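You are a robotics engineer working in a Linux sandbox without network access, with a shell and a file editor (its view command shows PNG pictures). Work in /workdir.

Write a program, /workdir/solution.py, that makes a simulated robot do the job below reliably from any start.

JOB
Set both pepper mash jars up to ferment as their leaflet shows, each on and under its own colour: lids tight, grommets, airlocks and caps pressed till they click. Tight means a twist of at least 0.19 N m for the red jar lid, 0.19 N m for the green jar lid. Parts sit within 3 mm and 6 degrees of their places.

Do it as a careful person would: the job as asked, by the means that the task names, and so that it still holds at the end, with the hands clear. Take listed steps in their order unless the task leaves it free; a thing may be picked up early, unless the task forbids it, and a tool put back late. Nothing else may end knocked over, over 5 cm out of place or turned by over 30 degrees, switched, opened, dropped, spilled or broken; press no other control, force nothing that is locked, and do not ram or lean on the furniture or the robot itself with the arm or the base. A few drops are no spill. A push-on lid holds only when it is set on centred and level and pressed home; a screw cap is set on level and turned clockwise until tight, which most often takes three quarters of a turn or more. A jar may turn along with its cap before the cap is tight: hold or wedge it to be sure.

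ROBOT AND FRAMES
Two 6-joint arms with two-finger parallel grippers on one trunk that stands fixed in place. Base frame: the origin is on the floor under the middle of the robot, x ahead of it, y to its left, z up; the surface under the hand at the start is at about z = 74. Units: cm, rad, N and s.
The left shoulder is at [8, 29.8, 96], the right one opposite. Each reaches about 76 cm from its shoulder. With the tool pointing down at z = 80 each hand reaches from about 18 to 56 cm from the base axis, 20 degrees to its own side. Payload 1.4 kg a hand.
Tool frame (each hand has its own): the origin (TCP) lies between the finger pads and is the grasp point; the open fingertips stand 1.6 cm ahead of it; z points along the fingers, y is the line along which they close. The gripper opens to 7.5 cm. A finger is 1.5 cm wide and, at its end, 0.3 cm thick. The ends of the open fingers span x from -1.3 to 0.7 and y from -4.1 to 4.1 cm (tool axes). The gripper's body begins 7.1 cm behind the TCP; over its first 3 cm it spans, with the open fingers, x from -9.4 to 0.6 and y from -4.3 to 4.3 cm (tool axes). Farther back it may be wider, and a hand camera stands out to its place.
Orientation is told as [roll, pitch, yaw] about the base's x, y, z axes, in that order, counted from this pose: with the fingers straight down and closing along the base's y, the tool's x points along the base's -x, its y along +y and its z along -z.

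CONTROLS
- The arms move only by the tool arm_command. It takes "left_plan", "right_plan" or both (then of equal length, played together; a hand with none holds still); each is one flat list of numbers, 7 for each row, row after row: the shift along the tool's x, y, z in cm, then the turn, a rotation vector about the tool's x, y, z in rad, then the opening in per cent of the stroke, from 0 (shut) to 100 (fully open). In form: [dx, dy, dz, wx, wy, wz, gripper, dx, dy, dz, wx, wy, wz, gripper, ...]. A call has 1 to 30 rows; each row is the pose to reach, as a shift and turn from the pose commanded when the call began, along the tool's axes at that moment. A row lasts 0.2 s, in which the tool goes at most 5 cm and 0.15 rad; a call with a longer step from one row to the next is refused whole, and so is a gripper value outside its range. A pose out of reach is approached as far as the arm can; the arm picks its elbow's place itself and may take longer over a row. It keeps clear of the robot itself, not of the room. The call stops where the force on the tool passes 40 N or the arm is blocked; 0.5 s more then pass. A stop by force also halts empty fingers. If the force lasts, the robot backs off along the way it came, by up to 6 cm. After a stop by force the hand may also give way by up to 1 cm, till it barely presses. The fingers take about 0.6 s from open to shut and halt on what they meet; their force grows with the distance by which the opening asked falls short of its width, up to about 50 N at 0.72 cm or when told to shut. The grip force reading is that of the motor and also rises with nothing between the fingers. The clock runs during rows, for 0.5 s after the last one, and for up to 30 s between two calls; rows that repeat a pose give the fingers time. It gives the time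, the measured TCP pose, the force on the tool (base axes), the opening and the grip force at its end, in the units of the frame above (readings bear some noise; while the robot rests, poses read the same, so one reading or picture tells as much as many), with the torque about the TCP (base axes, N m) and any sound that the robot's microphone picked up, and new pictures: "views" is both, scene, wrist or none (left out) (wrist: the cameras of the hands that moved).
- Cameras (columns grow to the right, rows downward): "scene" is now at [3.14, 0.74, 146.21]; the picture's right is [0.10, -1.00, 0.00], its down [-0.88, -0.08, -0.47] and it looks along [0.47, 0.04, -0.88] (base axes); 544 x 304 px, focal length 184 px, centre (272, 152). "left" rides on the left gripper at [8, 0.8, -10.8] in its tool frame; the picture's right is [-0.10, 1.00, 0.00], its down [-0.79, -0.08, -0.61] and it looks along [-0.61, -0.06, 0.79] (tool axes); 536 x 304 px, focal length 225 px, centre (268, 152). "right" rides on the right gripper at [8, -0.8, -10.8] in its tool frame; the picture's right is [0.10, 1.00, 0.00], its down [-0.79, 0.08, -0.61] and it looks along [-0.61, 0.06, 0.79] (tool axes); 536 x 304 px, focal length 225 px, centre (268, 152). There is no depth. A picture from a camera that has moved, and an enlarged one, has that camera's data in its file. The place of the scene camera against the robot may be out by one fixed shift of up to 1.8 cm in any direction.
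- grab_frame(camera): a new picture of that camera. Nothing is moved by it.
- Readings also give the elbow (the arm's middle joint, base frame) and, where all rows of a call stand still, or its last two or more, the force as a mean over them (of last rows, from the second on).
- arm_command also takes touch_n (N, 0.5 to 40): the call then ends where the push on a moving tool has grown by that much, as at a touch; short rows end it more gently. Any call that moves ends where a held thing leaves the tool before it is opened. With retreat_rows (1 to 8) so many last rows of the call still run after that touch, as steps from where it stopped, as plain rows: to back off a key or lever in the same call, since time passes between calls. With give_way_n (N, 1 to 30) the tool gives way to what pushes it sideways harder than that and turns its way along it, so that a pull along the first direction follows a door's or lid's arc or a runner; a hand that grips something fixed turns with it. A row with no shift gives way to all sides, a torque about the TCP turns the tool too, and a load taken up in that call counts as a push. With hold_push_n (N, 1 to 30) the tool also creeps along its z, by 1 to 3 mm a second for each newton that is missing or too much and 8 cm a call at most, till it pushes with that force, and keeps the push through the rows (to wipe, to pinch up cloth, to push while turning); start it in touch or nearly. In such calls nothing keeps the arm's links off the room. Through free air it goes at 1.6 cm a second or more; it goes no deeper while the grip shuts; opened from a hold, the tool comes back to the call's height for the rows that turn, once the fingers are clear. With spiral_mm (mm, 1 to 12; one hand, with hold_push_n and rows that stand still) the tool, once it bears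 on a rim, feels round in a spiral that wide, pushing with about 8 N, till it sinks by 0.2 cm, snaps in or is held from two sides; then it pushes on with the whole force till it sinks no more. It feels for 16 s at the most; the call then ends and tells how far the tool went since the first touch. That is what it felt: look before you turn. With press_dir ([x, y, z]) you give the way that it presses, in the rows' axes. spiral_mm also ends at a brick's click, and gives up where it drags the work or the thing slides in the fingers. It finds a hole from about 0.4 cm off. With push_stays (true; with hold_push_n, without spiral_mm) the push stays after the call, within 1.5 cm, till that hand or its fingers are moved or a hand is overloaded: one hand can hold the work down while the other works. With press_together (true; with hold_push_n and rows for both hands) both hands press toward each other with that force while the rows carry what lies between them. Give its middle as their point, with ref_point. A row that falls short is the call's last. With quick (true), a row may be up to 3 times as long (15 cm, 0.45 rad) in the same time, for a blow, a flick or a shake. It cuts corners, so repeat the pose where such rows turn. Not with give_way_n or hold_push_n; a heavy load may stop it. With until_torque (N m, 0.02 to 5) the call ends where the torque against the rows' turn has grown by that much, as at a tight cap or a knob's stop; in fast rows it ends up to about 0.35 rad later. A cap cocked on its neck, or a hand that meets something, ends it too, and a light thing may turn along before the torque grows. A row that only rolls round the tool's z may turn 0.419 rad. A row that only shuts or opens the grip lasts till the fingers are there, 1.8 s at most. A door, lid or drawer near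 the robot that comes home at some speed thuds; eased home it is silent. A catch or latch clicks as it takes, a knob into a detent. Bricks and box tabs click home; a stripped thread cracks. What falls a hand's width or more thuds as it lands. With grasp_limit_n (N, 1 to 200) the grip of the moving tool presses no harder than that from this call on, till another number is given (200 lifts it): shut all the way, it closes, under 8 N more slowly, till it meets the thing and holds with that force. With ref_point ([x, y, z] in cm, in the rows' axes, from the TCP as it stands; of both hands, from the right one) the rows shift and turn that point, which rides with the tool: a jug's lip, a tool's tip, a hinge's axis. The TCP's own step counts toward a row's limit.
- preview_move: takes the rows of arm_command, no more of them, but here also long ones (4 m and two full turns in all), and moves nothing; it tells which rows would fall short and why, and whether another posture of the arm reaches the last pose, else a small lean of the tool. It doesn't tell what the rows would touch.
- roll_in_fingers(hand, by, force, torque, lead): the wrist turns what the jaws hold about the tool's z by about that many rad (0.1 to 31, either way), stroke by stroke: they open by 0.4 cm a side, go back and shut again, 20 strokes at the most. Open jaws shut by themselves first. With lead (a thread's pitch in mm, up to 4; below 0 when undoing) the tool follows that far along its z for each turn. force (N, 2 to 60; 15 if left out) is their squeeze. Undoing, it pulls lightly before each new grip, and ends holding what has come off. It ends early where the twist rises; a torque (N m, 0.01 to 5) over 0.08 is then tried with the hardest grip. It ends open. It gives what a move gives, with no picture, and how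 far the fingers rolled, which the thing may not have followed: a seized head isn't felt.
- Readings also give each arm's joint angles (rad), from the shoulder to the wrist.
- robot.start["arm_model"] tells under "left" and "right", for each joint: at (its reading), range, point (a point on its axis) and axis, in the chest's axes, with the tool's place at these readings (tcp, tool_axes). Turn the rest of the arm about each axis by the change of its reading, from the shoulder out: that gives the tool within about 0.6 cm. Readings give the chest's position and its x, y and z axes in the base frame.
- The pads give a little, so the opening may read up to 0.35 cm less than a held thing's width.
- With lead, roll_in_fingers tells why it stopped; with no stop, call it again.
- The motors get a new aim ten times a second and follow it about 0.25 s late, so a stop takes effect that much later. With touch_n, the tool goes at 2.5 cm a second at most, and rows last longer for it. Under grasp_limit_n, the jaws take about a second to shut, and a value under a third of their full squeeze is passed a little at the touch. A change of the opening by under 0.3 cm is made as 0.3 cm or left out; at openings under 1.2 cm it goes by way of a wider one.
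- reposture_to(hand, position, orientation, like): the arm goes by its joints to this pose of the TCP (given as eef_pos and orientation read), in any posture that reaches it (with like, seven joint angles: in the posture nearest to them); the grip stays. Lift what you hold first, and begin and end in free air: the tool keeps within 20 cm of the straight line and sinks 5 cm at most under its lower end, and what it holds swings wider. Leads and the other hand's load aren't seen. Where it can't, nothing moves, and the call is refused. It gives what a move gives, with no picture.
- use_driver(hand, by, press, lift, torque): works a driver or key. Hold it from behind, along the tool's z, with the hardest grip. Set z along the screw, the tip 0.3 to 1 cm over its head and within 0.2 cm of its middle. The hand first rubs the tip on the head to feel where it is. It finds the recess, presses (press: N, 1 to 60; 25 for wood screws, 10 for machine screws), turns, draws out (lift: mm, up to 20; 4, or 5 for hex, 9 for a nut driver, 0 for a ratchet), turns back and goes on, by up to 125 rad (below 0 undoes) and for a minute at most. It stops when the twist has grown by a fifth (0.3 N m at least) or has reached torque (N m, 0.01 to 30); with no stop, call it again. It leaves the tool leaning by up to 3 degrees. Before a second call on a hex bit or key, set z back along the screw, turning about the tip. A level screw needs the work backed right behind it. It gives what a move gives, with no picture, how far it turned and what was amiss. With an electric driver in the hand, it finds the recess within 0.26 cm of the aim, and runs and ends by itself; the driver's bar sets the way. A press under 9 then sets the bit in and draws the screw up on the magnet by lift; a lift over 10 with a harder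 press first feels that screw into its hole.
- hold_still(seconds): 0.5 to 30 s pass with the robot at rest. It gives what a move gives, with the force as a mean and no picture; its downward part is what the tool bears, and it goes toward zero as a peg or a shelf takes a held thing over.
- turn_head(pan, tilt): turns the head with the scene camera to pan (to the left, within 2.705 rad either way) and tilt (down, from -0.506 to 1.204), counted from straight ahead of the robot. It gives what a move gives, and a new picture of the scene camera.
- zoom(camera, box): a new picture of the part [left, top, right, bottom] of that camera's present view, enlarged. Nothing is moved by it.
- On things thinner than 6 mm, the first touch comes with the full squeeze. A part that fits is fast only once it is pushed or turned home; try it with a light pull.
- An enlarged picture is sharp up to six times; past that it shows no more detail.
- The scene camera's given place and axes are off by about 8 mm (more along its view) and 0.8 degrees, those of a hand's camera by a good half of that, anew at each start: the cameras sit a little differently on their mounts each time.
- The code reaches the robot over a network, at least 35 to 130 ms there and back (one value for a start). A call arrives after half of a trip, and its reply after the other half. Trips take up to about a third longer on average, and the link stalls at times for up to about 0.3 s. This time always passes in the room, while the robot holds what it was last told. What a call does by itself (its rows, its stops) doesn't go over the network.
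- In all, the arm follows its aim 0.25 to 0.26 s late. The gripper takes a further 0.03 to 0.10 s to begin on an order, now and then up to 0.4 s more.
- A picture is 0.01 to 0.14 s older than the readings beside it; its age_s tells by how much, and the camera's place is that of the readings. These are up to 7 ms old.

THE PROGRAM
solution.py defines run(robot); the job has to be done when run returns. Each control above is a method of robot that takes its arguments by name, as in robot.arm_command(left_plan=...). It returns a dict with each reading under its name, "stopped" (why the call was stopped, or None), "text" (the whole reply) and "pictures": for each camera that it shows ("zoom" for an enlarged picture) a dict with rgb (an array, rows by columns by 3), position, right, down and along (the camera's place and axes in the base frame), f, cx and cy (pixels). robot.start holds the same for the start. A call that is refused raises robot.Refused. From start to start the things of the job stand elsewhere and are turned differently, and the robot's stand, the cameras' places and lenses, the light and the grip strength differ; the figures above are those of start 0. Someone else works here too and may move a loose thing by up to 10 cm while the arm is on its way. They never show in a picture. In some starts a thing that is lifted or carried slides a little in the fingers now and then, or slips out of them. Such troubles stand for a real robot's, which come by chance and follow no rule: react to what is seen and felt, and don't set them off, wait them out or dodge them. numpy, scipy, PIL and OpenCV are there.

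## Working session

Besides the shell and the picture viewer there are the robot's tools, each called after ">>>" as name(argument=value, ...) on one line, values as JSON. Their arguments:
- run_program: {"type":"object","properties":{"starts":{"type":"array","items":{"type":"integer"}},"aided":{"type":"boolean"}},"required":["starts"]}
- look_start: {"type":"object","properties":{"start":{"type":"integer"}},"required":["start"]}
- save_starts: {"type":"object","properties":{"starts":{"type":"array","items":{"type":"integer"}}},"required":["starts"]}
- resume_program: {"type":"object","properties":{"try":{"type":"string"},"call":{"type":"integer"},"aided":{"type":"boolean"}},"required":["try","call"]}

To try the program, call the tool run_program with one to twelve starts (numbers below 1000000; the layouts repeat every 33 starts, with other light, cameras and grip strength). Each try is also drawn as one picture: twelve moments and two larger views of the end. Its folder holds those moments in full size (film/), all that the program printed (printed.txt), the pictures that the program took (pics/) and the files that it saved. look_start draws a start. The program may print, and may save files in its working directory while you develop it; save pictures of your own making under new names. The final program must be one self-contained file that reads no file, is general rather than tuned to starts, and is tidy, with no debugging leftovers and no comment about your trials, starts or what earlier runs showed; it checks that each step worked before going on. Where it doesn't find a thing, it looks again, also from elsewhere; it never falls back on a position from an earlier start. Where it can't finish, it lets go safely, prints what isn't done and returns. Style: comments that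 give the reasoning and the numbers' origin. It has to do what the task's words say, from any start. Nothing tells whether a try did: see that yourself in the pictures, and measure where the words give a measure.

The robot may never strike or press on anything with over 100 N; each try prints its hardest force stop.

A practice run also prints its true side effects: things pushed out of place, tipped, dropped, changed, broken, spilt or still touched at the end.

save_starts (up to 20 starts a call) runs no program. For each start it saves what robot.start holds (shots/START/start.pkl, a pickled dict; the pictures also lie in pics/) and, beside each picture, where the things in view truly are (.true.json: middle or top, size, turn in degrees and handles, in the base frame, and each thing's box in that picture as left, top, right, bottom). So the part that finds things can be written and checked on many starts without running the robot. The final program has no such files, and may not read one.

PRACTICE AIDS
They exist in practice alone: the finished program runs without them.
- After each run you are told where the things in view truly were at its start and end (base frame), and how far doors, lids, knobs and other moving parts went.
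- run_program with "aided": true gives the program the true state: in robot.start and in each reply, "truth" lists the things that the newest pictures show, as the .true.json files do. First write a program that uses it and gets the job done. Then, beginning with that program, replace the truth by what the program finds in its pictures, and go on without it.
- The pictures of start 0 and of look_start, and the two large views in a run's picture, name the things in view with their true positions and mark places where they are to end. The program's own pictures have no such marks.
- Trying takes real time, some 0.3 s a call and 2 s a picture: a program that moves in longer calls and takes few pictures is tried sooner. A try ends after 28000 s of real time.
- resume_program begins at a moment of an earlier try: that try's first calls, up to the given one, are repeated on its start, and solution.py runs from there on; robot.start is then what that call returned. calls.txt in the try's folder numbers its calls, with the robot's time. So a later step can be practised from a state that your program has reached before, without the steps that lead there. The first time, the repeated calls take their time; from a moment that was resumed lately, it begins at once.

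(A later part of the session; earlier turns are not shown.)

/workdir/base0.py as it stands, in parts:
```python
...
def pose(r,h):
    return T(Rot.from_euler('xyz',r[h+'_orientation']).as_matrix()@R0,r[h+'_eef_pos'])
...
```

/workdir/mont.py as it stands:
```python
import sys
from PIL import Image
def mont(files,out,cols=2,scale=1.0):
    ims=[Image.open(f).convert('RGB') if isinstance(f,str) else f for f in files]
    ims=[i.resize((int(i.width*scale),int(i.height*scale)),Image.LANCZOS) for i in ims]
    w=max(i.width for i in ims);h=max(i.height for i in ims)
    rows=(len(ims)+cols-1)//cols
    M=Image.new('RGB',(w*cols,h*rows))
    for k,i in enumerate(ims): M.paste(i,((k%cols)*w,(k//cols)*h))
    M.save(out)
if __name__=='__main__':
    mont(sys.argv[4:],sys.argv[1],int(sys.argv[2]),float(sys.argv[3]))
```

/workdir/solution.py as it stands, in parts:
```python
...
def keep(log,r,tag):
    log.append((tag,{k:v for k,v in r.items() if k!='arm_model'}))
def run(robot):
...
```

View /workdir/tmp/a.png

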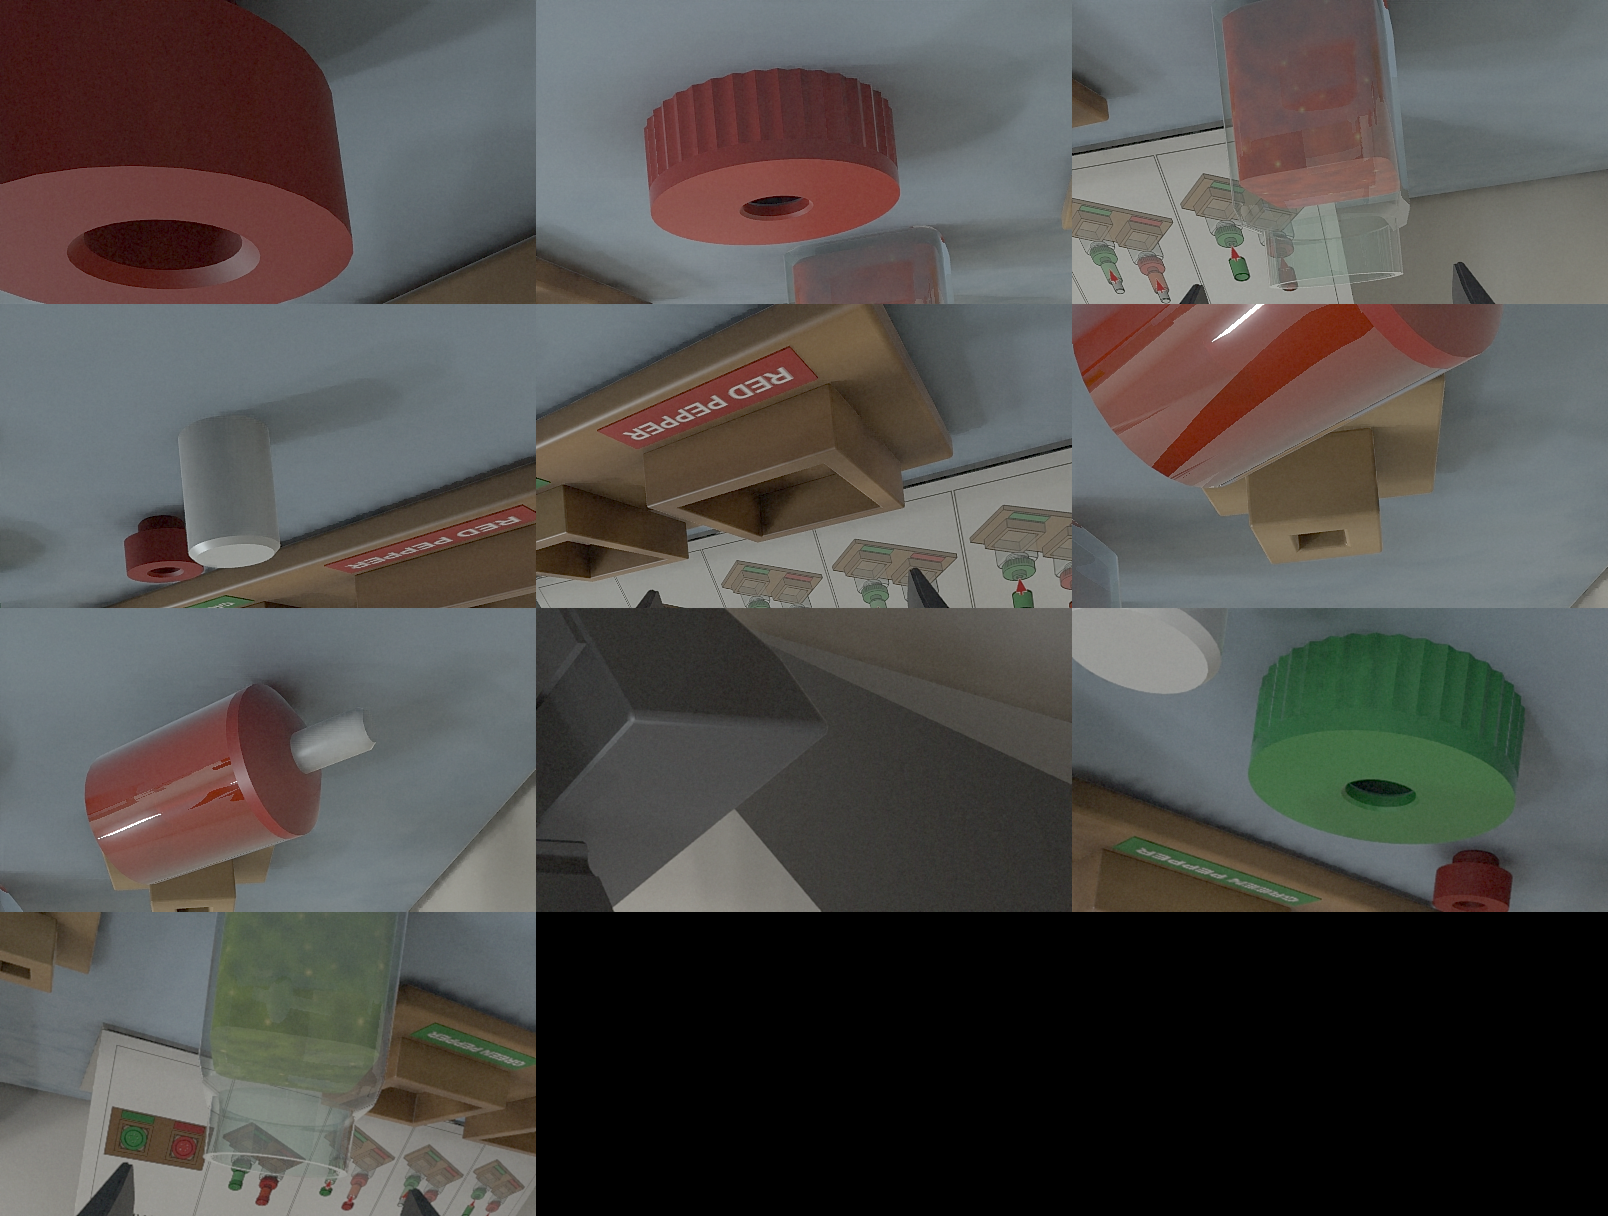

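```bash
cd /workdir; python3 - <<'E'
import pickle,sys,numpy as np,cv2
from PIL import Image,ImageDraw
from mont import mont
log=pickle.load(open('runs/006_start4/log.pkl','rb'))
g=lambda a:Image.fromarray((255*(a/255.)**0.5).astype(np.uint8))
mont([g(r['pictures']['zoom']['rgb']) for t,r in log if t=='gripz'][:3]+[g(r['pictures']['right']['rgb']) for t,r in log if t=='grip'][3:],'tmp/b.png',3,1)
from base0 import *
for t,r in log:
    if t=='side': 
        for h in ('left','right'):
            if h in r['pictures']: print(h,r[h+'_eef_pos'],r[h+'_orientation'],r['pictures'][h]['position'],r['stopped'] and 'STOP')
E
```

```text
left [51.93, -1.7, 77.59] [0.052, -0.923, -0.63] [41.18  6.31 77.71] STOP
left [42.63, 24.25, 80.81] [-0.011, -0.882, -0.167] [29.58 27.3  81.49] None
left [54.01, 24.52, 84.76] [-0.004, -0.969, -0.133] [40.82 27.02 84.29] None
left [37.17, 10.55, 81.58] [-0.016, -0.883, -0.601] [26.65 18.82 82.24] None
left [50.2, 10.48, 82.43] [-0.009, -0.885, -0.391] [38.14 16.33 83.05] None
left [50.61, 33.61, 81.23] [-0.009, -0.882, 0.005] [37.25 34.35 81.92] None
left [42.4, 34.17, 81.95] [-0.005, -0.793, 0.171] [29.18 32.65 83.84] None
right [31.87, 7.38, 76.93] [-0.227, -0.898, 1.25] [26.06 -4.8  77.35] STOP
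right [36.79, -7.03, 81.67] [-0.009, -0.881, 0.606] [ 26.15 -15.27  82.39] None
right [42.74, -16.05, 85.48] [-0.009, -0.969, 0.347] [ 30.33 -21.32  85.03] None
```

View /workdir/tmp/b.png

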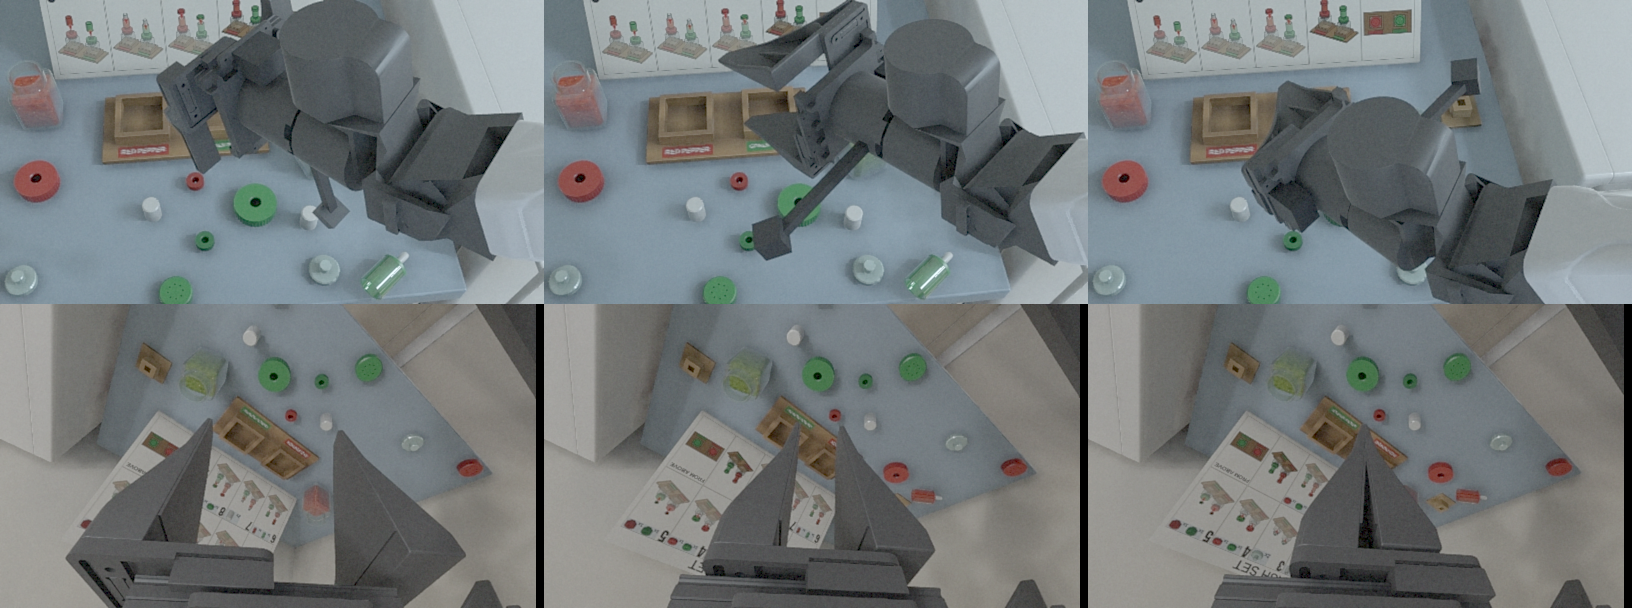

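```bash
cd /workdir; mkdir -p src; cat > kin0.py <<'E'
import numpy as np
from scipy.spatial.transform import Rotation as Rot
def Rz(a): c,s=np.cos(a),np.sin(a); return np.array([[c,-s,0],[s,c,0],[0,0,1.]])
def Ry(a): c,s=np.cos(a),np.sin(a); return np.array([[c,0,s],[0,1,0],[-s,0,c]])
def Rx(a): c,s=np.cos(a),np.sin(a); return np.array([[1,0,0],[0,c,-s],[0,s,c]])
UP,FORE,BEND,LINK,HAND,CRANK=26.4,25.22,0.2405,7.39,16.65,4.33
def fk(q,side,full=False):
    # q: 6 joints as read (without dummy)
    q0,q1,q3,q4,q5,q6=q
    A=Rz(-side*q0);o=np.array([6,30*side,96.]);S=o+A@[2,0,0]
    E=S+A@Ry(q1)@[0,0,UP];W=E+A@Ry(q1+q3-BEND)@[0,0,FORE]
    B=A@Ry(q1+q3+q4);V=W+B@[0,0,LINK]
    R=B@Rx(side*(q5-np.pi/2))@Rz(-side*q6)
    M=np.eye(4);M[:3,:3]=R;M[:3,3]=V+R@[CRANK,0,HAND]
    return (M,S,E,W,V) if full else M
E
python3 - <<'E'
import pickle,numpy as np,glob
from kin0 import *
from base0 import pose
import kin0
from scipy.optimize import least_squares
D=[]
for f in glob.glob('runs/00[56]*/log.pkl'):
    for t,r in pickle.load(open(f,'rb')):
        if 'left_eef_pos' in r:
            for h,s in (('left',1),('right',-1)): D.append((np.delete(r[h+'_joint angles'],2),s,pose(r,h)))
def res(x):
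    kin0.UP,kin0.FORE,kin0.BEND,kin0.LINK,kin0.HAND,kin0.CRANK=x
    o=[]
    for q,s,M in D:
        F=fk(q,s);o.append(np.r_[F[:3,3]-M[:3,3],Rot.from_matrix(F[:3,:3]@M[:3,:3].T).as_rotvec()*30])
    return np.array(o).ravel()
x0=[26.4,25.22,.2405,7.39,16.65,4.33]
print(np.abs(res(x0).reshape(-1,6)).max(0))
r=least_squares(res,x0);print(r.x,r.fun.reshape(-1,6).std(0))
E
```

```text
[ 6.61027078  7.11729475  0.55395696  5.79166159  5.74534669 16.46915074]
[ 26.49092576  25.15298348   0.23230317  40.08269965 -16.15434956
   4.34406241] [0.12427011 0.20450908 0.10791865 1.68091938 1.26952552 1.41778758]
```

```bash
cd /workdir; sed -i 's/Rx(side\*(q5-np.pi\/2))/Rx(-side*(q5-np.pi\/2))/' kin0.py; cat > tmp/k.py <<'E'
import pickle,numpy as np,glob
from kin0 import *
from base0 import pose
import kin0
from scipy.optimize import least_squares
D=[]
for f in glob.glob('runs/00[56]*/log.pkl'):
    for t,r in pickle.load(open(f,'rb')):
        if 'left_eef_pos' in r:
            for h,s in (('left',1),('right',-1)): D.append((np.delete(r[h+'_joint angles'],2),s,pose(r,h)))
def res(x):
    kin0.UP,kin0.FORE,kin0.BEND,kin0.LINK,kin0.HAND,kin0.CRANK=x
    o=[]
    for q,s,M in D:
        F=fk(q,s);o.append(np.r_[F[:3,3]-M[:3,3],Rot.from_matrix(F[:3,:3]@M[:3,:3].T).as_rotvec()*30])
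    return np.array(o).ravel()
x0=[26.4,25.22,.2405,7.39,16.65,4.33]
print(np.abs(res(x0).reshape(-1,6)).max(0))
r=least_squares(res,x0);print(r.x,r.fun.reshape(-1,6).std(0),r.fun.reshape(-1,6).mean(0))
E
PYTHONPATH=. python3 tmp/k.py; python3 - <<'E'
import pickle
log=pickle.load(open('/workdir/runs/006_start4/log.pkl','rb'))
print(log[0][1]['text'])
E
```

```text
[0.11899057 0.11305705 0.11474279 0.07786958 0.09427716 0.08972396]
[26.40877025 25.22237723  0.2398744   7.40112737 16.6257623   4.40199033] [0.02133659 0.02340864 0.0245507  0.02744956 0.03101723 0.03295871] [ 2.04841360e-03 -2.68004290e-04  1.04866241e-04  6.05301751e-04
  4.04243285e-03  1.08030745e-05]
clock: 7.5
left_eef_pos: [31.17, 24.91, 103.08]
left_orientation: [0.005, 0.0, 0.0]
left_contact_force: [1.5, -1.0, 0.3]
left_mean force: [1.93, -1.36, 0.3]
left_moment: [-0.03, -0.07, 0.01]
left_finger_gap: 7.5
left_grasp_force: 0.0
left_joint angles: [0.173, 0.126, 0.0, 1.489, 1.527, 1.576, 0.175]
left_elbow: [11.19, 29.1, 122.19]
right_eef_pos: [36.23, -0.1, 103.98]
right_orientation: [0.004, -1.304, 0.686]
right_contact_force: [1.3, 2.5, 1.0]
right_mean force: [2.08, 1.85, 1.75]
right_moment: [-0.06, 0.05, -0.03]
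right_finger_gap: 7.5
right_grasp_force: 0.1
right_joint angles: [0.827, -0.211, 0.0, 2.314, -0.262, 1.705, 0.038]
right_elbow: [3.59, -32.61, 121.8]
right joints allow a turn about the tool's z of: [1.92, -2.094]
chest position: [0.01, -0.0, 96.01]
chest axes: [[1.0, 0.0, 0.0], [0.0, 1.0, 0.0], [0.0, 0.0, 1.0]]
head pan, tilt: [-0.101, 1.0]
```

```bash
cd /workdir
cat > src/b_kin.py <<'E'


# ---------------------------------------------------------------------------
# Rigid poses and the arm's kinematics (cm, rad; poses are 4 x 4 matrices)
# ---------------------------------------------------------------------------

SIDE = {"left": 1, "right": -1}
TOOL_DOWN = np.diag([-1.0, 1.0, -1.0])  # the tool's axes at orientation [0, 0, 0]
UP = np.array([0.0, 0.0, 1.0])

# Link lengths and joint ranges, from robot.start["arm_model"]. The third of the
# seven joints that are read is a dummy and is left out everywhere.
YAW_AXIS = np.array([6.0, 30.0, 96.0])
SHOULDER_OUT, UPPER_ARM, FOREARM, ELBOW_STRAIGHT = 2.0, 26.41, 25.22, 0.24
WRIST_LINK, HAND_LENGTH, HAND_CRANK = 7.40, 16.63, 4.40
JOINT_LOW = np.array([-2.58, -1.53, ELBOW_STRAIGHT, -1.536, 0.035, -2.06])
JOINT_HIGH = np.array([3.01, 2.05, 3.05, 1.536, 3.10, 2.06])


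def turn(axis, angle):
    """Rotation matrices about x, y or z (axis 0, 1, 2); angle may be an array."""
    angle = np.asarray(angle, float)
    i, j = (axis + 1) % 3, (axis + 2) % 3
    R = np.zeros(angle.shape + (3, 3))
    R[..., axis, axis] = 1.0
    R[..., i, i] = R[..., j, j] = np.cos(angle)
    R[..., j, i] = np.sin(angle)
    R[..., i, j] = -np.sin(angle)
    return R


def frame(R=np.eye(3), p=(0.0, 0.0, 0.0)):
    R, p = np.asarray(R, float), np.asarray(p, float)
    M = np.zeros(np.broadcast_shapes(R.shape[:-2], p.shape[:-1]) + (4, 4))
    M[..., :3, :3], M[..., :3, 3], M[..., 3, 3] = R, p, 1.0
    return M


def shift(x=0.0, y=0.0, z=0.0):
    return frame(p=(x, y, z))


def inverse(M):
    Rt = np.swapaxes(M[..., :3, :3], -1, -2)
    return frame(Rt, -(Rt @ M[..., :3, 3:])[..., 0])


def carry(M, points):
    """Points given in the frame M, in M's parent frame."""
    return np.asarray(points, float) @ np.swapaxes(M[..., :3, :3], -1, -2) + (
        M[..., None, :3, 3] if M.ndim > 2 else M[:3, 3])


def rotvec(R):
    return Rotation.from_matrix(R).as_rotvec()


def rotmat(vector):
    return Rotation.from_rotvec(vector).as_matrix()


def unit(v):
    return v / np.maximum(np.linalg.norm(v, axis=-1, keepdims=True), 1e-9)


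def wrap(angle, period=2 * np.pi):
    return (angle + period / 2) % period - period / 2


def tool_pose(point, heading=0.0, lean=0.0):
    """The fingers point down and, by lean, towards the heading; they close level."""
    return frame(turn(2, heading) @ turn(1, -np.asarray(lean, float)) @ TOOL_DOWN, point)


def between(A, B, share):
    """Poses on the straight way from A to B."""
    share = np.asarray(share, float)[:, None]
    return frame(A[:3, :3] @ rotmat(share * rotvec(A[:3, :3].T @ B[:3, :3])),
                 A[:3, 3] + share * (B[:3, 3] - A[:3, 3]))


def links(q, side):
    """Frames of upper arm, forearm, wrist link, roll motor and tool at joint angles q."""
    q = np.asarray(q, float)
    yaw = turn(2, -side * q[..., 0])
    upper = yaw @ turn(1, q[..., 1])
    fore = yaw @ turn(1, q[..., 1] + q[..., 2] - ELBOW_STRAIGHT)
    wrist = yaw @ turn(1, q[..., 1] + q[..., 2] + q[..., 3])
    motor = wrist @ turn(0, -side * (q[..., 4] - np.pi / 2))
    tool = motor @ turn(2, -side * q[..., 5])
    p0 = YAW_AXIS * [1, side, 1] + SHOULDER_OUT * yaw[..., 0]
    p1 = p0 + UPPER_ARM * upper[..., 2]
    p2 = p1 + FOREARM * fore[..., 2]
    p3 = p2 + WRIST_LINK * wrist[..., 2]
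    p4 = p3 + HAND_CRANK * tool[..., 0] + HAND_LENGTH * tool[..., 2]
    return [frame(*f) for f in ((upper, p0), (fore, p1), (wrist, p2), (motor, p3), (tool, p4))]


def forward(q, side):
    return links(q, side)[-1]


def solve(M, side):
    """Joint angles (elbow up) for tool poses M, and how far they keep from their limits.

    The margin is in rad; below zero the pose is out of reach.
    """
    R = M[..., :3, :3]
    v = M[..., :3, 3] - HAND_CRANK * R[..., 0] - HAND_LENGTH * R[..., 2] - YAW_AXIS * [1, side, 1]
    azimuth = np.arctan2(v[..., 1], v[..., 0])
    R = turn(2, -azimuth) @ R
    pitch = np.arctan2(R[..., 0, 2], R[..., 2, 2])
    pitch = wrap(pitch - 2.4) + 2.4
    sideways = -np.arcsin(np.clip(R[..., 1, 2], -1, 1))
    roll = np.arctan2(R[..., 1, 0], R[..., 1, 1])
    out = np.hypot(v[..., 0], v[..., 1]) - SHOULDER_OUT - WRIST_LINK * np.sin(pitch)
    rise = v[..., 2] - WRIST_LINK * np.cos(pitch)
    cosine = (out ** 2 + rise ** 2 - UPPER_ARM ** 2 - FOREARM ** 2) / (2 * UPPER_ARM * FOREARM)
    bend = np.arccos(np.clip(cosine, -1, 1))
    shoulder = np.arctan2(out, rise) - np.arctan2(FOREARM * np.sin(bend), UPPER_ARM + FOREARM * np.cos(bend))
    elbow = bend + ELBOW_STRAIGHT
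    q = np.stack([-side * azimuth, shoulder, elbow, pitch - shoulder - elbow,
                  np.pi / 2 - side * sideways, -side * roll], -1)
    margin = np.minimum(q - JOINT_LOW, JOINT_HIGH - q).min(-1)
    return q, np.where(cosine > 1, 1 - cosine, margin)
E
cat > tmp/head.py <<'E'
import numpy as np, cv2, pickle, time
from scipy.spatial.transform import Rotation
E
cat > tmp/simple.py <<'E'
LOG=[]
def keep(tag,r,**k):
    LOG.append((tag,{a:v for a,v in r.items() if a!='arm_model'},k))
def read_pose(r,h):
    return frame(Rotation.from_euler('xyz',r[h+'_orientation']).as_matrix()@TOOL_DOWN,r[h+'_eef_pos'])
def TP(p,yaw=0,tilt=0): return tool_pose(p,np.radians(yaw),np.radians(tilt))
class Arm0:
    def __init__(s,robot,h):
        s.robot=robot;s.h=h;s.side=SIDE[h];s.r=robot.start;s.cmd=read_pose(s.r,h);s.grip=100
    def send(s,P,tag='m',**kw):
        D=inverse(s.cmd)@P
        rows=np.c_[D[:,:3,3],rotvec(D[:,:3,:3]),np.full(len(D),s.grip)]
        s.r=s.robot.arm_command(**{s.h+'_plan':rows.ravel().tolist()},**kw)
        s.cmd=P[-1].copy()
        keep(tag,s.r,h=s.h,cmd=s.cmd.copy())
        if s.r['stopped']:
            print('STOP',s.r['stopped']);s.cmd=read_pose(s.r,s.h)
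        return s.r
    def move(s,G,step=4.5,hold=0,n=None,**kw):
        q,m=solve(G,s.side)
        assert m>0.02,(m,q,G)
        D=inverse(s.cmd)@G
        n=n or max(1,int(np.ceil(max(np.linalg.norm(D[:3,3])/step,np.linalg.norm(rotvec(D[:3,:3]))/0.14))))
        P=between(s.cmd,G,np.r_[np.arange(1,n+1)/n,np.ones(hold)])
        assert solve(P,s.side)[1].min()>0
        return s.send(P,**kw)
def zoom_at(robot,cam,pic,p,mag):
    d=np.array(p)-pic['position'];z=d@pic['along']
    u=pic['cx']+pic['f']*(d@pic['right'])/z;v=pic['cy']+pic['f']*(d@pic['down'])/z
    H,W=pic['rgb'].shape[:2];w=W/mag/2;h=H/mag/2
    u=np.clip(u,w,W-w);v=np.clip(v,h,H-h)
    return robot.zoom(camera=cam,box=[int(u-w),int(v-h),int(u+w),int(v+h)])
E
cat tmp/head.py src/b_kin.py > kin.py
python3 - <<'E'
from kin import *
q=np.random.uniform([-1,-.5,.5,-1.4,.5,-2],[1,1,2.5,1.4,2.5,2],(1000,6))
for s in (1,-1):
    q2,m=solve(forward(q,s),s);print(np.percentile(np.abs(q2-q).max(1),[50,80,90]))
for p,t in (((22,31,112),30),((22,31,110),20),((25,31,116),45),((16,31,100),0),((20,31,118),50)):
    print(p,t,solve(tool_pose(p,0,np.radians(t)),1))
E
cat kin.py tmp/simple.py - > solution.py <<'E'
def run(robot):
    L=Arm0(robot,'left');R=Arm0(robot,'right')
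    R.move(TP([22,-33,112],0,35))
    rng=np.random.default_rng(0)
    for P0 in (TP([48,10,93],-25,25),TP([34,20,92],10,10)):
        L.move(P0);L.move(P0,hold=3,tag='hold')
        P=P0.copy()
        for d in [(0,0,-.2)]*3+[(0,0,-2)]+[(.15,0,0)]*5+[(-.15,0,0)]*6+[(0,.15,0)]*5+[(0,-.15,0)]*6+[(0,0,.2)]*6+[(0,0,-.2)]*7:
            P=shift(*d)@P;L.move(P,tag='step')
        for k in range(6):
            L.move(shift(*rng.uniform(-2,2,3))@P0@frame(rotmat(rng.uniform(-.1,.1,3))),n=[2,5,10][k%3],tag='rnd')
            L.move(L.cmd,hold=1,tag='hold')
    pickle.dump(LOG,open('log.pkl','wb'))
E
```

```text
[6.10622664e-16 1.33226763e-15 2.22044605e-15]
[6.10622664e-16 1.33226763e-15 2.22044605e-15]
(22, 31, 112) 30 (array([-0.08677203, -0.53303582,  1.64262116,  1.51003921,  1.52745116,
       -0.07519392]), array(0.02596079))
(22, 31, 110) 20 (array([-0.069109  , -0.42863411,  1.64773946,  1.57418886,  1.54717627,
       -0.0649533 ]), array(-0.03818886))
(25, 31, 116) 45 (array([-0.09630011, -0.57964847,  1.5945681 ,  1.34359688,  1.50275457,
       -0.06819981]), array(0.19240312))
(16, 31, 100) 0 (array([-0.06933313, -0.48645694,  2.11045518,  1.51759442,  1.57079633,
       -0.06933313]), array(0.01840558))
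(20, 31, 118) 50 (array([-0.23985382, -0.71735835,  1.54449357,  1.45612887,  1.38779459,
       -0.15592522]), array(0.07987113))
```

>>> run_program(starts=[4,6])

```text
start 4: the program ran to its end; ended at 104 s after 107 calls; force stops 0; side effects: none; picture: runs/007_start4/film.png
truly, at the start (base frame, cm): jar stand middle [53.9, 3.6, 75.6], turned -91.0 degrees; red mash jar middle [58.1, 24.0, 78.6], turned -89.0 degrees; glass weight middle [32.5, 24.5, 75.1], turned -92.0 degrees; white airlock bell middle [40.3, 8.4, 75.5], turned -103.0 degrees; green mash jar middle [46.6, -14.6, 78.6], turned -70.0 degrees; glass weight middle [30.2, -12.6, 75.1], turned -148.0 degrees; white airlock bell middle [37.1, -11.7, 75.5], turned 173.0 degrees; red jar lid middle [46.3, 23.6, 74.9], turned -33.0 degrees; red grommet middle [44.1, 2.6, 74.8], turned 3.0 degrees; red airlock middle [45.8, 34.7, 75.7], turned 129.0 degrees; red airlock cap middle [28.4, 38.1, 74.8], turned -49.0 degrees; green jar lid middle [39.9, -5.0, 74.9], turned 89.0 degrees; green grommet middle [35.3, 1.8, 74.8], turned -1.0 degrees; green airlock middle [28.8, -20.3, 75.7], turned 127.0 degrees; green airlock cap middle [28.9, 5.7, 74.8], turned 93.0 degrees; airlock rack middle [54.0, 33.5, 75.2], turned -90.0 degrees
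truly, at the end (base frame, cm): jar stand middle [53.9, 3.6, 75.6], turned -91.0 degrees; red mash jar middle [58.1, 24.0, 78.6], turned -89.0 degrees; glass weight middle [32.5, 24.5, 75.1], turned -92.0 degrees; white airlock bell middle [40.3, 8.4, 75.5], turned -103.0 degrees; green mash jar middle [46.6, -14.6, 78.6], turned -70.0 degrees; glass weight middle [30.2, -12.6, 75.1], turned -148.0 degrees; white airlock bell middle [37.1, -11.7, 75.5], turned 173.0 degrees; red jar lid middle [46.3, 23.6, 74.9], turned -33.0 degrees; red grommet middle [44.1, 2.6, 74.8], turned 3.0 degrees; red airlock middle [45.8, 34.7, 75.7], turned 129.0 degrees; red airlock cap middle [28.4, 38.1, 74.8], turned -49.0 degrees; green jar lid middle [39.9, -5.0, 74.9], turned 89.0 degrees; green grommet middle [35.3, 1.8, 74.8], turned -1.0 degrees; green airlock middle [28.8, -20.3, 75.7], turned 127.0 degrees; green airlock cap middle [28.9, 5.7, 74.8], turned 93.0 degrees; airlock rack middle [54.0, 33.5, 75.2], turned -90.0 degrees

start 6: the program ran to its end; ended at 102 s after 107 calls; force stops 0; side effects: none; picture: runs/007_start6/film.png
truly, at the start (base frame, cm): jar stand middle [46.5, 4.0, 75.6], turned -91.0 degrees; red mash jar middle [62.2, 33.5, 78.6], turned -138.0 degrees; glass weight middle [30.6, 20.4, 75.1], turned -32.0 degrees; white airlock bell middle [41.4, 30.9, 75.5], turned -93.0 degrees; green mash jar middle [68.7, -22.1, 78.6], turned -65.0 degrees; glass weight middle [29.1, 1.7, 75.1], turned 81.0 degrees; white airlock bell middle [32.7, -25.6, 75.5], turned 127.0 degrees; red jar lid middle [39.6, 25.2, 74.9], turned -4.0 degrees; red grommet middle [32.9, 26.1, 74.8], turned 180.0 degrees; red airlock middle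 [48.4, 24.3, 75.7], turned -115.0 degrees; red airlock cap middle [33.9, 8.1, 74.8], turned 71.0 degrees; green jar lid middle [41.5, -12.7, 74.9], turned -163.0 degrees; green grommet middle [30.2, -4.9, 74.8], turned 69.0 degrees; green airlock middle [52.8, -29.8, 75.7], turned -45.0 degrees; green airlock cap middle [29.6, -15.4, 74.8], turned 20.0 degrees; airlock rack middle [49.0, 33.5, 75.2], turned -90.0 degrees
truly, at the end (base frame, cm): jar stand middle [46.5, 4.0, 75.6], turned -91.0 degrees; red mash jar middle [62.2, 33.5, 78.6], turned -138.0 degrees; glass weight middle [30.6, 20.4, 75.1], turned -32.0 degrees; white airlock bell middle [41.4, 30.9, 75.5], turned -93.0 degrees; green mash jar middle [68.7, -22.1, 78.6], turned -65.0 degrees; glass weight middle [29.1, 1.7, 75.1], turned 81.0 degrees; white airlock bell middle [32.7, -25.6, 75.5], turned 127.0 degrees; red jar lid middle [39.6, 25.2, 74.9], turned -4.0 degrees; red grommet middle [32.9, 26.1, 74.8], turned 180.0 degrees; red airlock middle [48.4, 24.3, 75.7], turned -115.0 degrees; red airlock cap middle [33.9, 8.1, 74.8], turned 71.0 degrees; green jar lid middle [41.5, -12.7, 74.9], turned -163.0 degrees; green grommet middle [30.2, -4.9, 74.8], turned 69.0 degrees; green airlock middle [52.8, -29.8, 75.7], turned -45.0 degrees; green airlock cap middle [29.6, -15.4, 74.8], turned 20.0 degrees; airlock rack middle [49.0, 33.5, 75.2], turned -90.0 degrees
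```

```bash
cd /workdir; python3 - <<'E'
import pickle,glob
from kin import *
np.set_printoptions(precision=1,suppress=True,linewidth=200)
fs=sorted(glob.glob('runs/007*/log.pkl'))
A,B=[[x for x in pickle.load(open(f,'rb')) if x[2]['h']=='left'] for f in fs]
for (t,r,k),(t2,r2,k2) in list(zip(A,B))[:53]:
    qc,_=solve(k['cmd'],1)
    print(t[:4],k['cmd'][:3,3].round(2).tolist(),(np.array(r['left_eef_pos'])-k['cmd'][:3,3])*10,(np.delete(r['left_joint angles'],2)-qc)*1000,(np.delete(r2['left_joint angles'],2)-qc)*1000)
E
```

```text
m [48.0, 10.0, 93.0] [-5.3  3.7  1.5] [ -3.  -21.7  23.7   3.6   1.5   8.2] [-9.  -6.7  7.7  6.6 -3.5  6.2]
hold [48.0, 10.0, 93.0] [-5.   3.3  1.8] [ -2.  -21.7  23.7   3.6   1.5   8.2] [-9.  -6.7  7.7  3.6 -3.5  6.2]
step [48.0, 10.0, 92.8] [-3.4  2.3  3.7] [ -2.  -21.4  16.9   2.2   1.5   6.2] [-9.  -7.4  0.9  2.2 -3.5  6.2]
step [48.0, 10.0, 92.6] [-1.6  1.7  5.1] [ -2.  -18.2  10.2   0.7   1.5   6.2] [-5.  -8.2 -5.8  7.7 -3.5  6.2]
step [48.0, 10.0, 92.4] [-1.   0.8  7.1] [ -2.  -19.1   3.6   3.2   1.5   6.2] [ -5.   -9.1 -10.4   7.2  -3.5   6.2]
step [48.0, 10.0, 90.4] [0.3 0.1 7.4] [  0.  -15.1  -0.1   4.    1.5   6.2] [ -5.   -7.1 -13.1   9.   -3.5   6.2]
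step [48.15, 10.0, 90.4] [-0.9  0.4  5.1] [ -0.5 -17.5   8.2  -3.    2.2   7.5] [ -3.5 -12.5  -4.8   4.   -2.8   7.5]
step [48.3, 10.0, 90.4] [-2.4  0.8  1.2] [  1.  -11.9  16.6  -4.    2.8   6.8] [ -2.  -11.9   3.6   1.   -2.2   6.8]
step [48.45, 10.0, 90.4] [-3.5  1.3  1.2] [  1.4 -17.4  23.1  -9.    3.4   6.2] [ -2.6 -14.4  12.1  -2.   -1.6   6.2]
step [48.6, 10.0, 90.4] [-2.   1.   1.8] [  0.9 -15.8  20.6 -10.1   4.    6.5] [ -1.1 -10.8  17.6  -5.1  -1.    7.5]
step [48.75, 10.0, 90.4] [-2.1  0.6  2.4] [  2.3 -18.3  22.2 -13.2   4.6   5.8] [  0.3 -13.3  15.2  -8.2  -0.4   7.8]
step [48.6, 10.0, 90.4] [-0.8  0.1  2.5] [  0.9 -12.8  13.6 -10.1   4.    4.5] [-3.1 -7.8  8.6 -5.1 -1.   6.5]
step [48.45, 10.0, 90.4] [ 0.9 -0.1  2.7] [ 1.4 -9.4  5.1 -7.   3.4  3.2] [-2.6 -2.4  0.1 -2.  -1.6  5.2]
step [48.3, 10.0, 90.4] [ 1.7 -1.5  2.8] [ 1.  -3.9 -3.4 -4.   2.8  3.8] [-2.   3.1 -8.4  1.  -2.2  3.8]
step [48.15, 10.0, 90.4] [ 1.3 -0.1  0.5] [-0.5  1.5 -4.8 -1.   2.2  0.5] [-3.5  8.5 -9.8  4.  -2.8  2.5]
step [48.0, 10.0, 90.4] [ 2.1  0.6 -0.9] [-2.   6.9 -9.1  2.   1.5 -0.8] [-5.  12.9 -6.1  4.  -3.5  1.2]
step [47.85, 10.0, 90.4] [ 0.9  0.8 -3.6] [-1.5 12.2 -7.4  4.9  0.9 -0.2] [-4.5 14.2 -5.4  4.9 -4.1 -0.2]
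step [47.85, 10.15, 90.4] [ 1.2  0.2 -3.3] [ -0.3  14.8 -11.3   6.3   2.2   0.6] [-1.3 16.8 -9.3  6.3 -2.8  2.6]
step [47.85, 10.3, 90.4] [-0.1  0.2 -4.2] [-0.2 12.3 -6.2  4.7  3.6  3.5] [-2.2 16.3 -6.2  5.7 -1.4  5.5]
step [47.85, 10.45, 90.4] [ 0.  -0.6 -4.3] [  2.9  14.8 -10.1   6.    4.9   6.3] [  0.9  16.8 -10.1   7.   -0.1   6.3]
step [47.85, 10.6, 90.4] [-1.4 -0.7 -4. ] [ 4.1  8.3 -1.9  3.3  4.2  5.2] [ 4.1 15.3 -6.9  7.3  1.2  9.2]
step [47.85, 10.75, 90.4] [-1.1 -0.7 -4.4] [ 4.2 10.8 -1.7  2.6  5.6  7.1] [ 4.2 16.8 -8.7  8.6  2.6  8.1]
step [47.85, 10.6, 90.4] [-1.4  0.3 -4.4] [2.1 8.3 2.1 1.3 6.2 4.2] [ 2.1 14.3 -4.9  5.3  1.2  5.2]
step [47.85, 10.45, 90.4] [-1.8  1.2 -4.6] [0.9 5.8 5.9 0.  4.9 2.3] [ 0.9 11.8 -1.1  6.  -0.1  2.3]
step [47.85, 10.3, 90.4] [-2.1  1.6 -4.7] [-0.2  3.3  7.8 -1.3  3.6 -0.5] [-0.2  9.3  2.8  4.7 -1.4 -0.5]
step [47.85, 10.15, 90.4] [-2.2  2.7 -4.7] [-3.3  0.8 11.7 -2.7  2.2 -3.4] [-3.3  6.8  6.7  3.3 -2.8 -3.4]
step [47.85, 10.0, 90.4] [-2.4  3.3 -4.6] [-3.5  0.2 15.6 -4.1  0.9 -6.2] [-4.5  4.2 10.6  1.9 -4.1 -6.2]
step [47.85, 9.85, 90.4] [-2.4  3.2 -3.7] [-4.6 -2.4 17.6 -5.5 -0.4 -7. ] [-6.6  1.6 14.6  0.5 -5.4 -7. ]
step [47.85, 9.85, 90.6] [-1.7  2.8 -4.3] [ -2.6  -2.9  20.4 -12.8  -0.4  -5. ] [-6.6  3.1 18.4 -6.8 -5.4 -7. ]
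step [47.85, 9.85, 90.8] [-0.6  2.2 -4. ] [ -4.6   0.5  15.3 -13.1  -0.4  -7. ] [ -6.6   4.5  15.3 -11.1  -5.4  -7. ]
step [47.85, 9.85, 91.0] [ 0.2  1.9 -3.5] [ -2.6  -0.1  13.2 -11.4  -0.4  -5. ] [ -4.6   5.9  16.2 -11.4  -5.4  -5. ]
step [47.85, 9.85, 91.2] [-1.   2.2 -4.6] [-2.6  1.2 13.3 -9.7 -0.4 -5. ] [ -4.6   7.2  17.3 -11.7  -5.4  -5. ]
step [47.85, 9.85, 91.4] [-0.6  2.3 -5.6] [ -2.6   2.4  14.4 -12.1  -0.4  -5. ] [ -4.6   8.4  16.4 -12.1  -5.4  -5. ]
step [47.85, 9.85, 91.6] [-0.9  2.4 -6.2] [ -2.6   3.6  17.6 -12.5  -0.4  -5. ] [ -4.6   9.6  15.6 -10.5  -5.4  -5. ]
step [47.85, 9.85, 91.4] [-0.9  2.4 -4.4] [-2.6  2.4 11.4 -5.1 -0.4 -5. ] [-2.6  8.4  9.4 -3.1 -5.4 -5. ]
step [47.85, 9.85, 91.2] [-0.9  2.2 -2.4] [-2.6  1.2  5.3  2.3 -0.4 -5. ] [-2.6  7.2  3.3  2.3 -5.4 -5. ]
step [47.85, 9.85, 91.0] [-0.4  1.9 -0.2] [-2.6 -0.1 -0.8  6.6 -0.4 -5. ] [-2.6  5.9 -2.8  6.6 -5.4 -5. ]
step [47.85, 9.85, 90.8] [1.2 0.7 1.8] [-2.6 -1.5 -5.7  2.9 -0.4 -5. ] [-2.6  4.5 -5.7  4.9 -5.4 -3. ]
step [47.85, 9.85, 90.6] [1.3 0.6 2.8] [-2.6 -0.9 -7.6  5.2 -0.4 -5. ] [-4.6  3.1 -9.6  5.2 -5.4 -5. ]
step [47.85, 9.85, 90.4] [0.9 0.5 3.1] [-0.6 -4.4 -6.4  5.5 -0.4 -3. ] [ -2.6   1.6 -10.4   8.5  -3.4  -3. ]
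step [47.85, 9.85, 90.2] [0.8 0.4 3.6] [-0.6 -3.9 -5.1  5.7 -0.4 -3. ] [ -2.6   0.1 -10.1   8.7  -3.4  -3. ]
rnd [48.55, 9.08, 91.16] [-0.8  1.4  3.1] [ -4.7 -18.   18.1 -12.   -7.8   4.5] [ -9.7 -11.    8.1  -3.  -11.8   2.5]
hold [48.55, 9.08, 91.16] [0.1 0.7 2.7] [ -4.7 -13.   13.1 -10.   -7.8   4.5] [ -9.7  -9.    4.1   1.  -11.8   2.5]
rnd [48.43, 10.92, 93.17] [-1.1  0.  -8.9] [ 5.  17.8  4.2 -2.5 10.2 -5.3] [ 5.  14.8  0.2 -6.5  8.2 -6.3]
hold [48.43, 10.92, 93.17] [-0.9  0.3 -8.7] [ 3.  16.8  4.2 -2.5 10.2 -5.3] [ 5.  14.8  0.2 -6.5  8.2 -6.3]
rnd [49.43, 8.13, 93.92] [0.  1.5 3.6] [ -6.2 -14.1   7.9  -4.4 -13.3  -0.5] [ -4.2 -16.1  16.9  -9.4  -9.3  -0.5]
hold [49.43, 8.13, 93.92] [0.  1.4 3.7] [ -6.2 -14.1   7.9  -4.4 -13.3  -0.5] [ -4.2 -16.1  16.9  -9.4  -9.3  -0.5]
rnd [47.2, 9.69, 91.11] [ 0.6 -0.5 -3.4] [ -3.9  16.5 -13.5  10.3  -9.7   7.8] [ -3.9  18.5 -16.5   6.3  -7.7   5.8]
hold [47.2, 9.69, 91.11] [ 0.3 -0.4 -3.7] [ -3.9  14.5 -11.5   8.3  -9.7   7.8] [ -3.9  16.5 -10.5   3.3  -7.7   5.8]
rnd [48.46, 9.53, 94.99] [-1.8 -0.4  2.9] [  4.5 -17.2  17.8  -9.2   7.1   7.4] [  3.5 -17.2  18.8 -14.2   9.1   7.4]
hold [48.46, 9.53, 94.99] [-1.5 -0.1  2.9] [  3.5 -17.2  15.8  -9.2   7.1   7.4] [  3.5 -15.2  18.8 -14.2   5.1   5.4]
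rnd [48.75, 9.56, 91.54] [0.2 0.2 1. ] [ -2.3   6.1 -15.1  15.1  -5.2 -11.8] [ -2.3   6.1 -13.1  12.1  -7.2  -4.8]
hold [48.75, 9.56, 91.54] [0.1 0.2 1. ] [ -2.3   6.1 -15.1  15.1  -5.2 -11.8] [ -0.3   6.1 -13.1  12.1  -7.2  -2.8]
```

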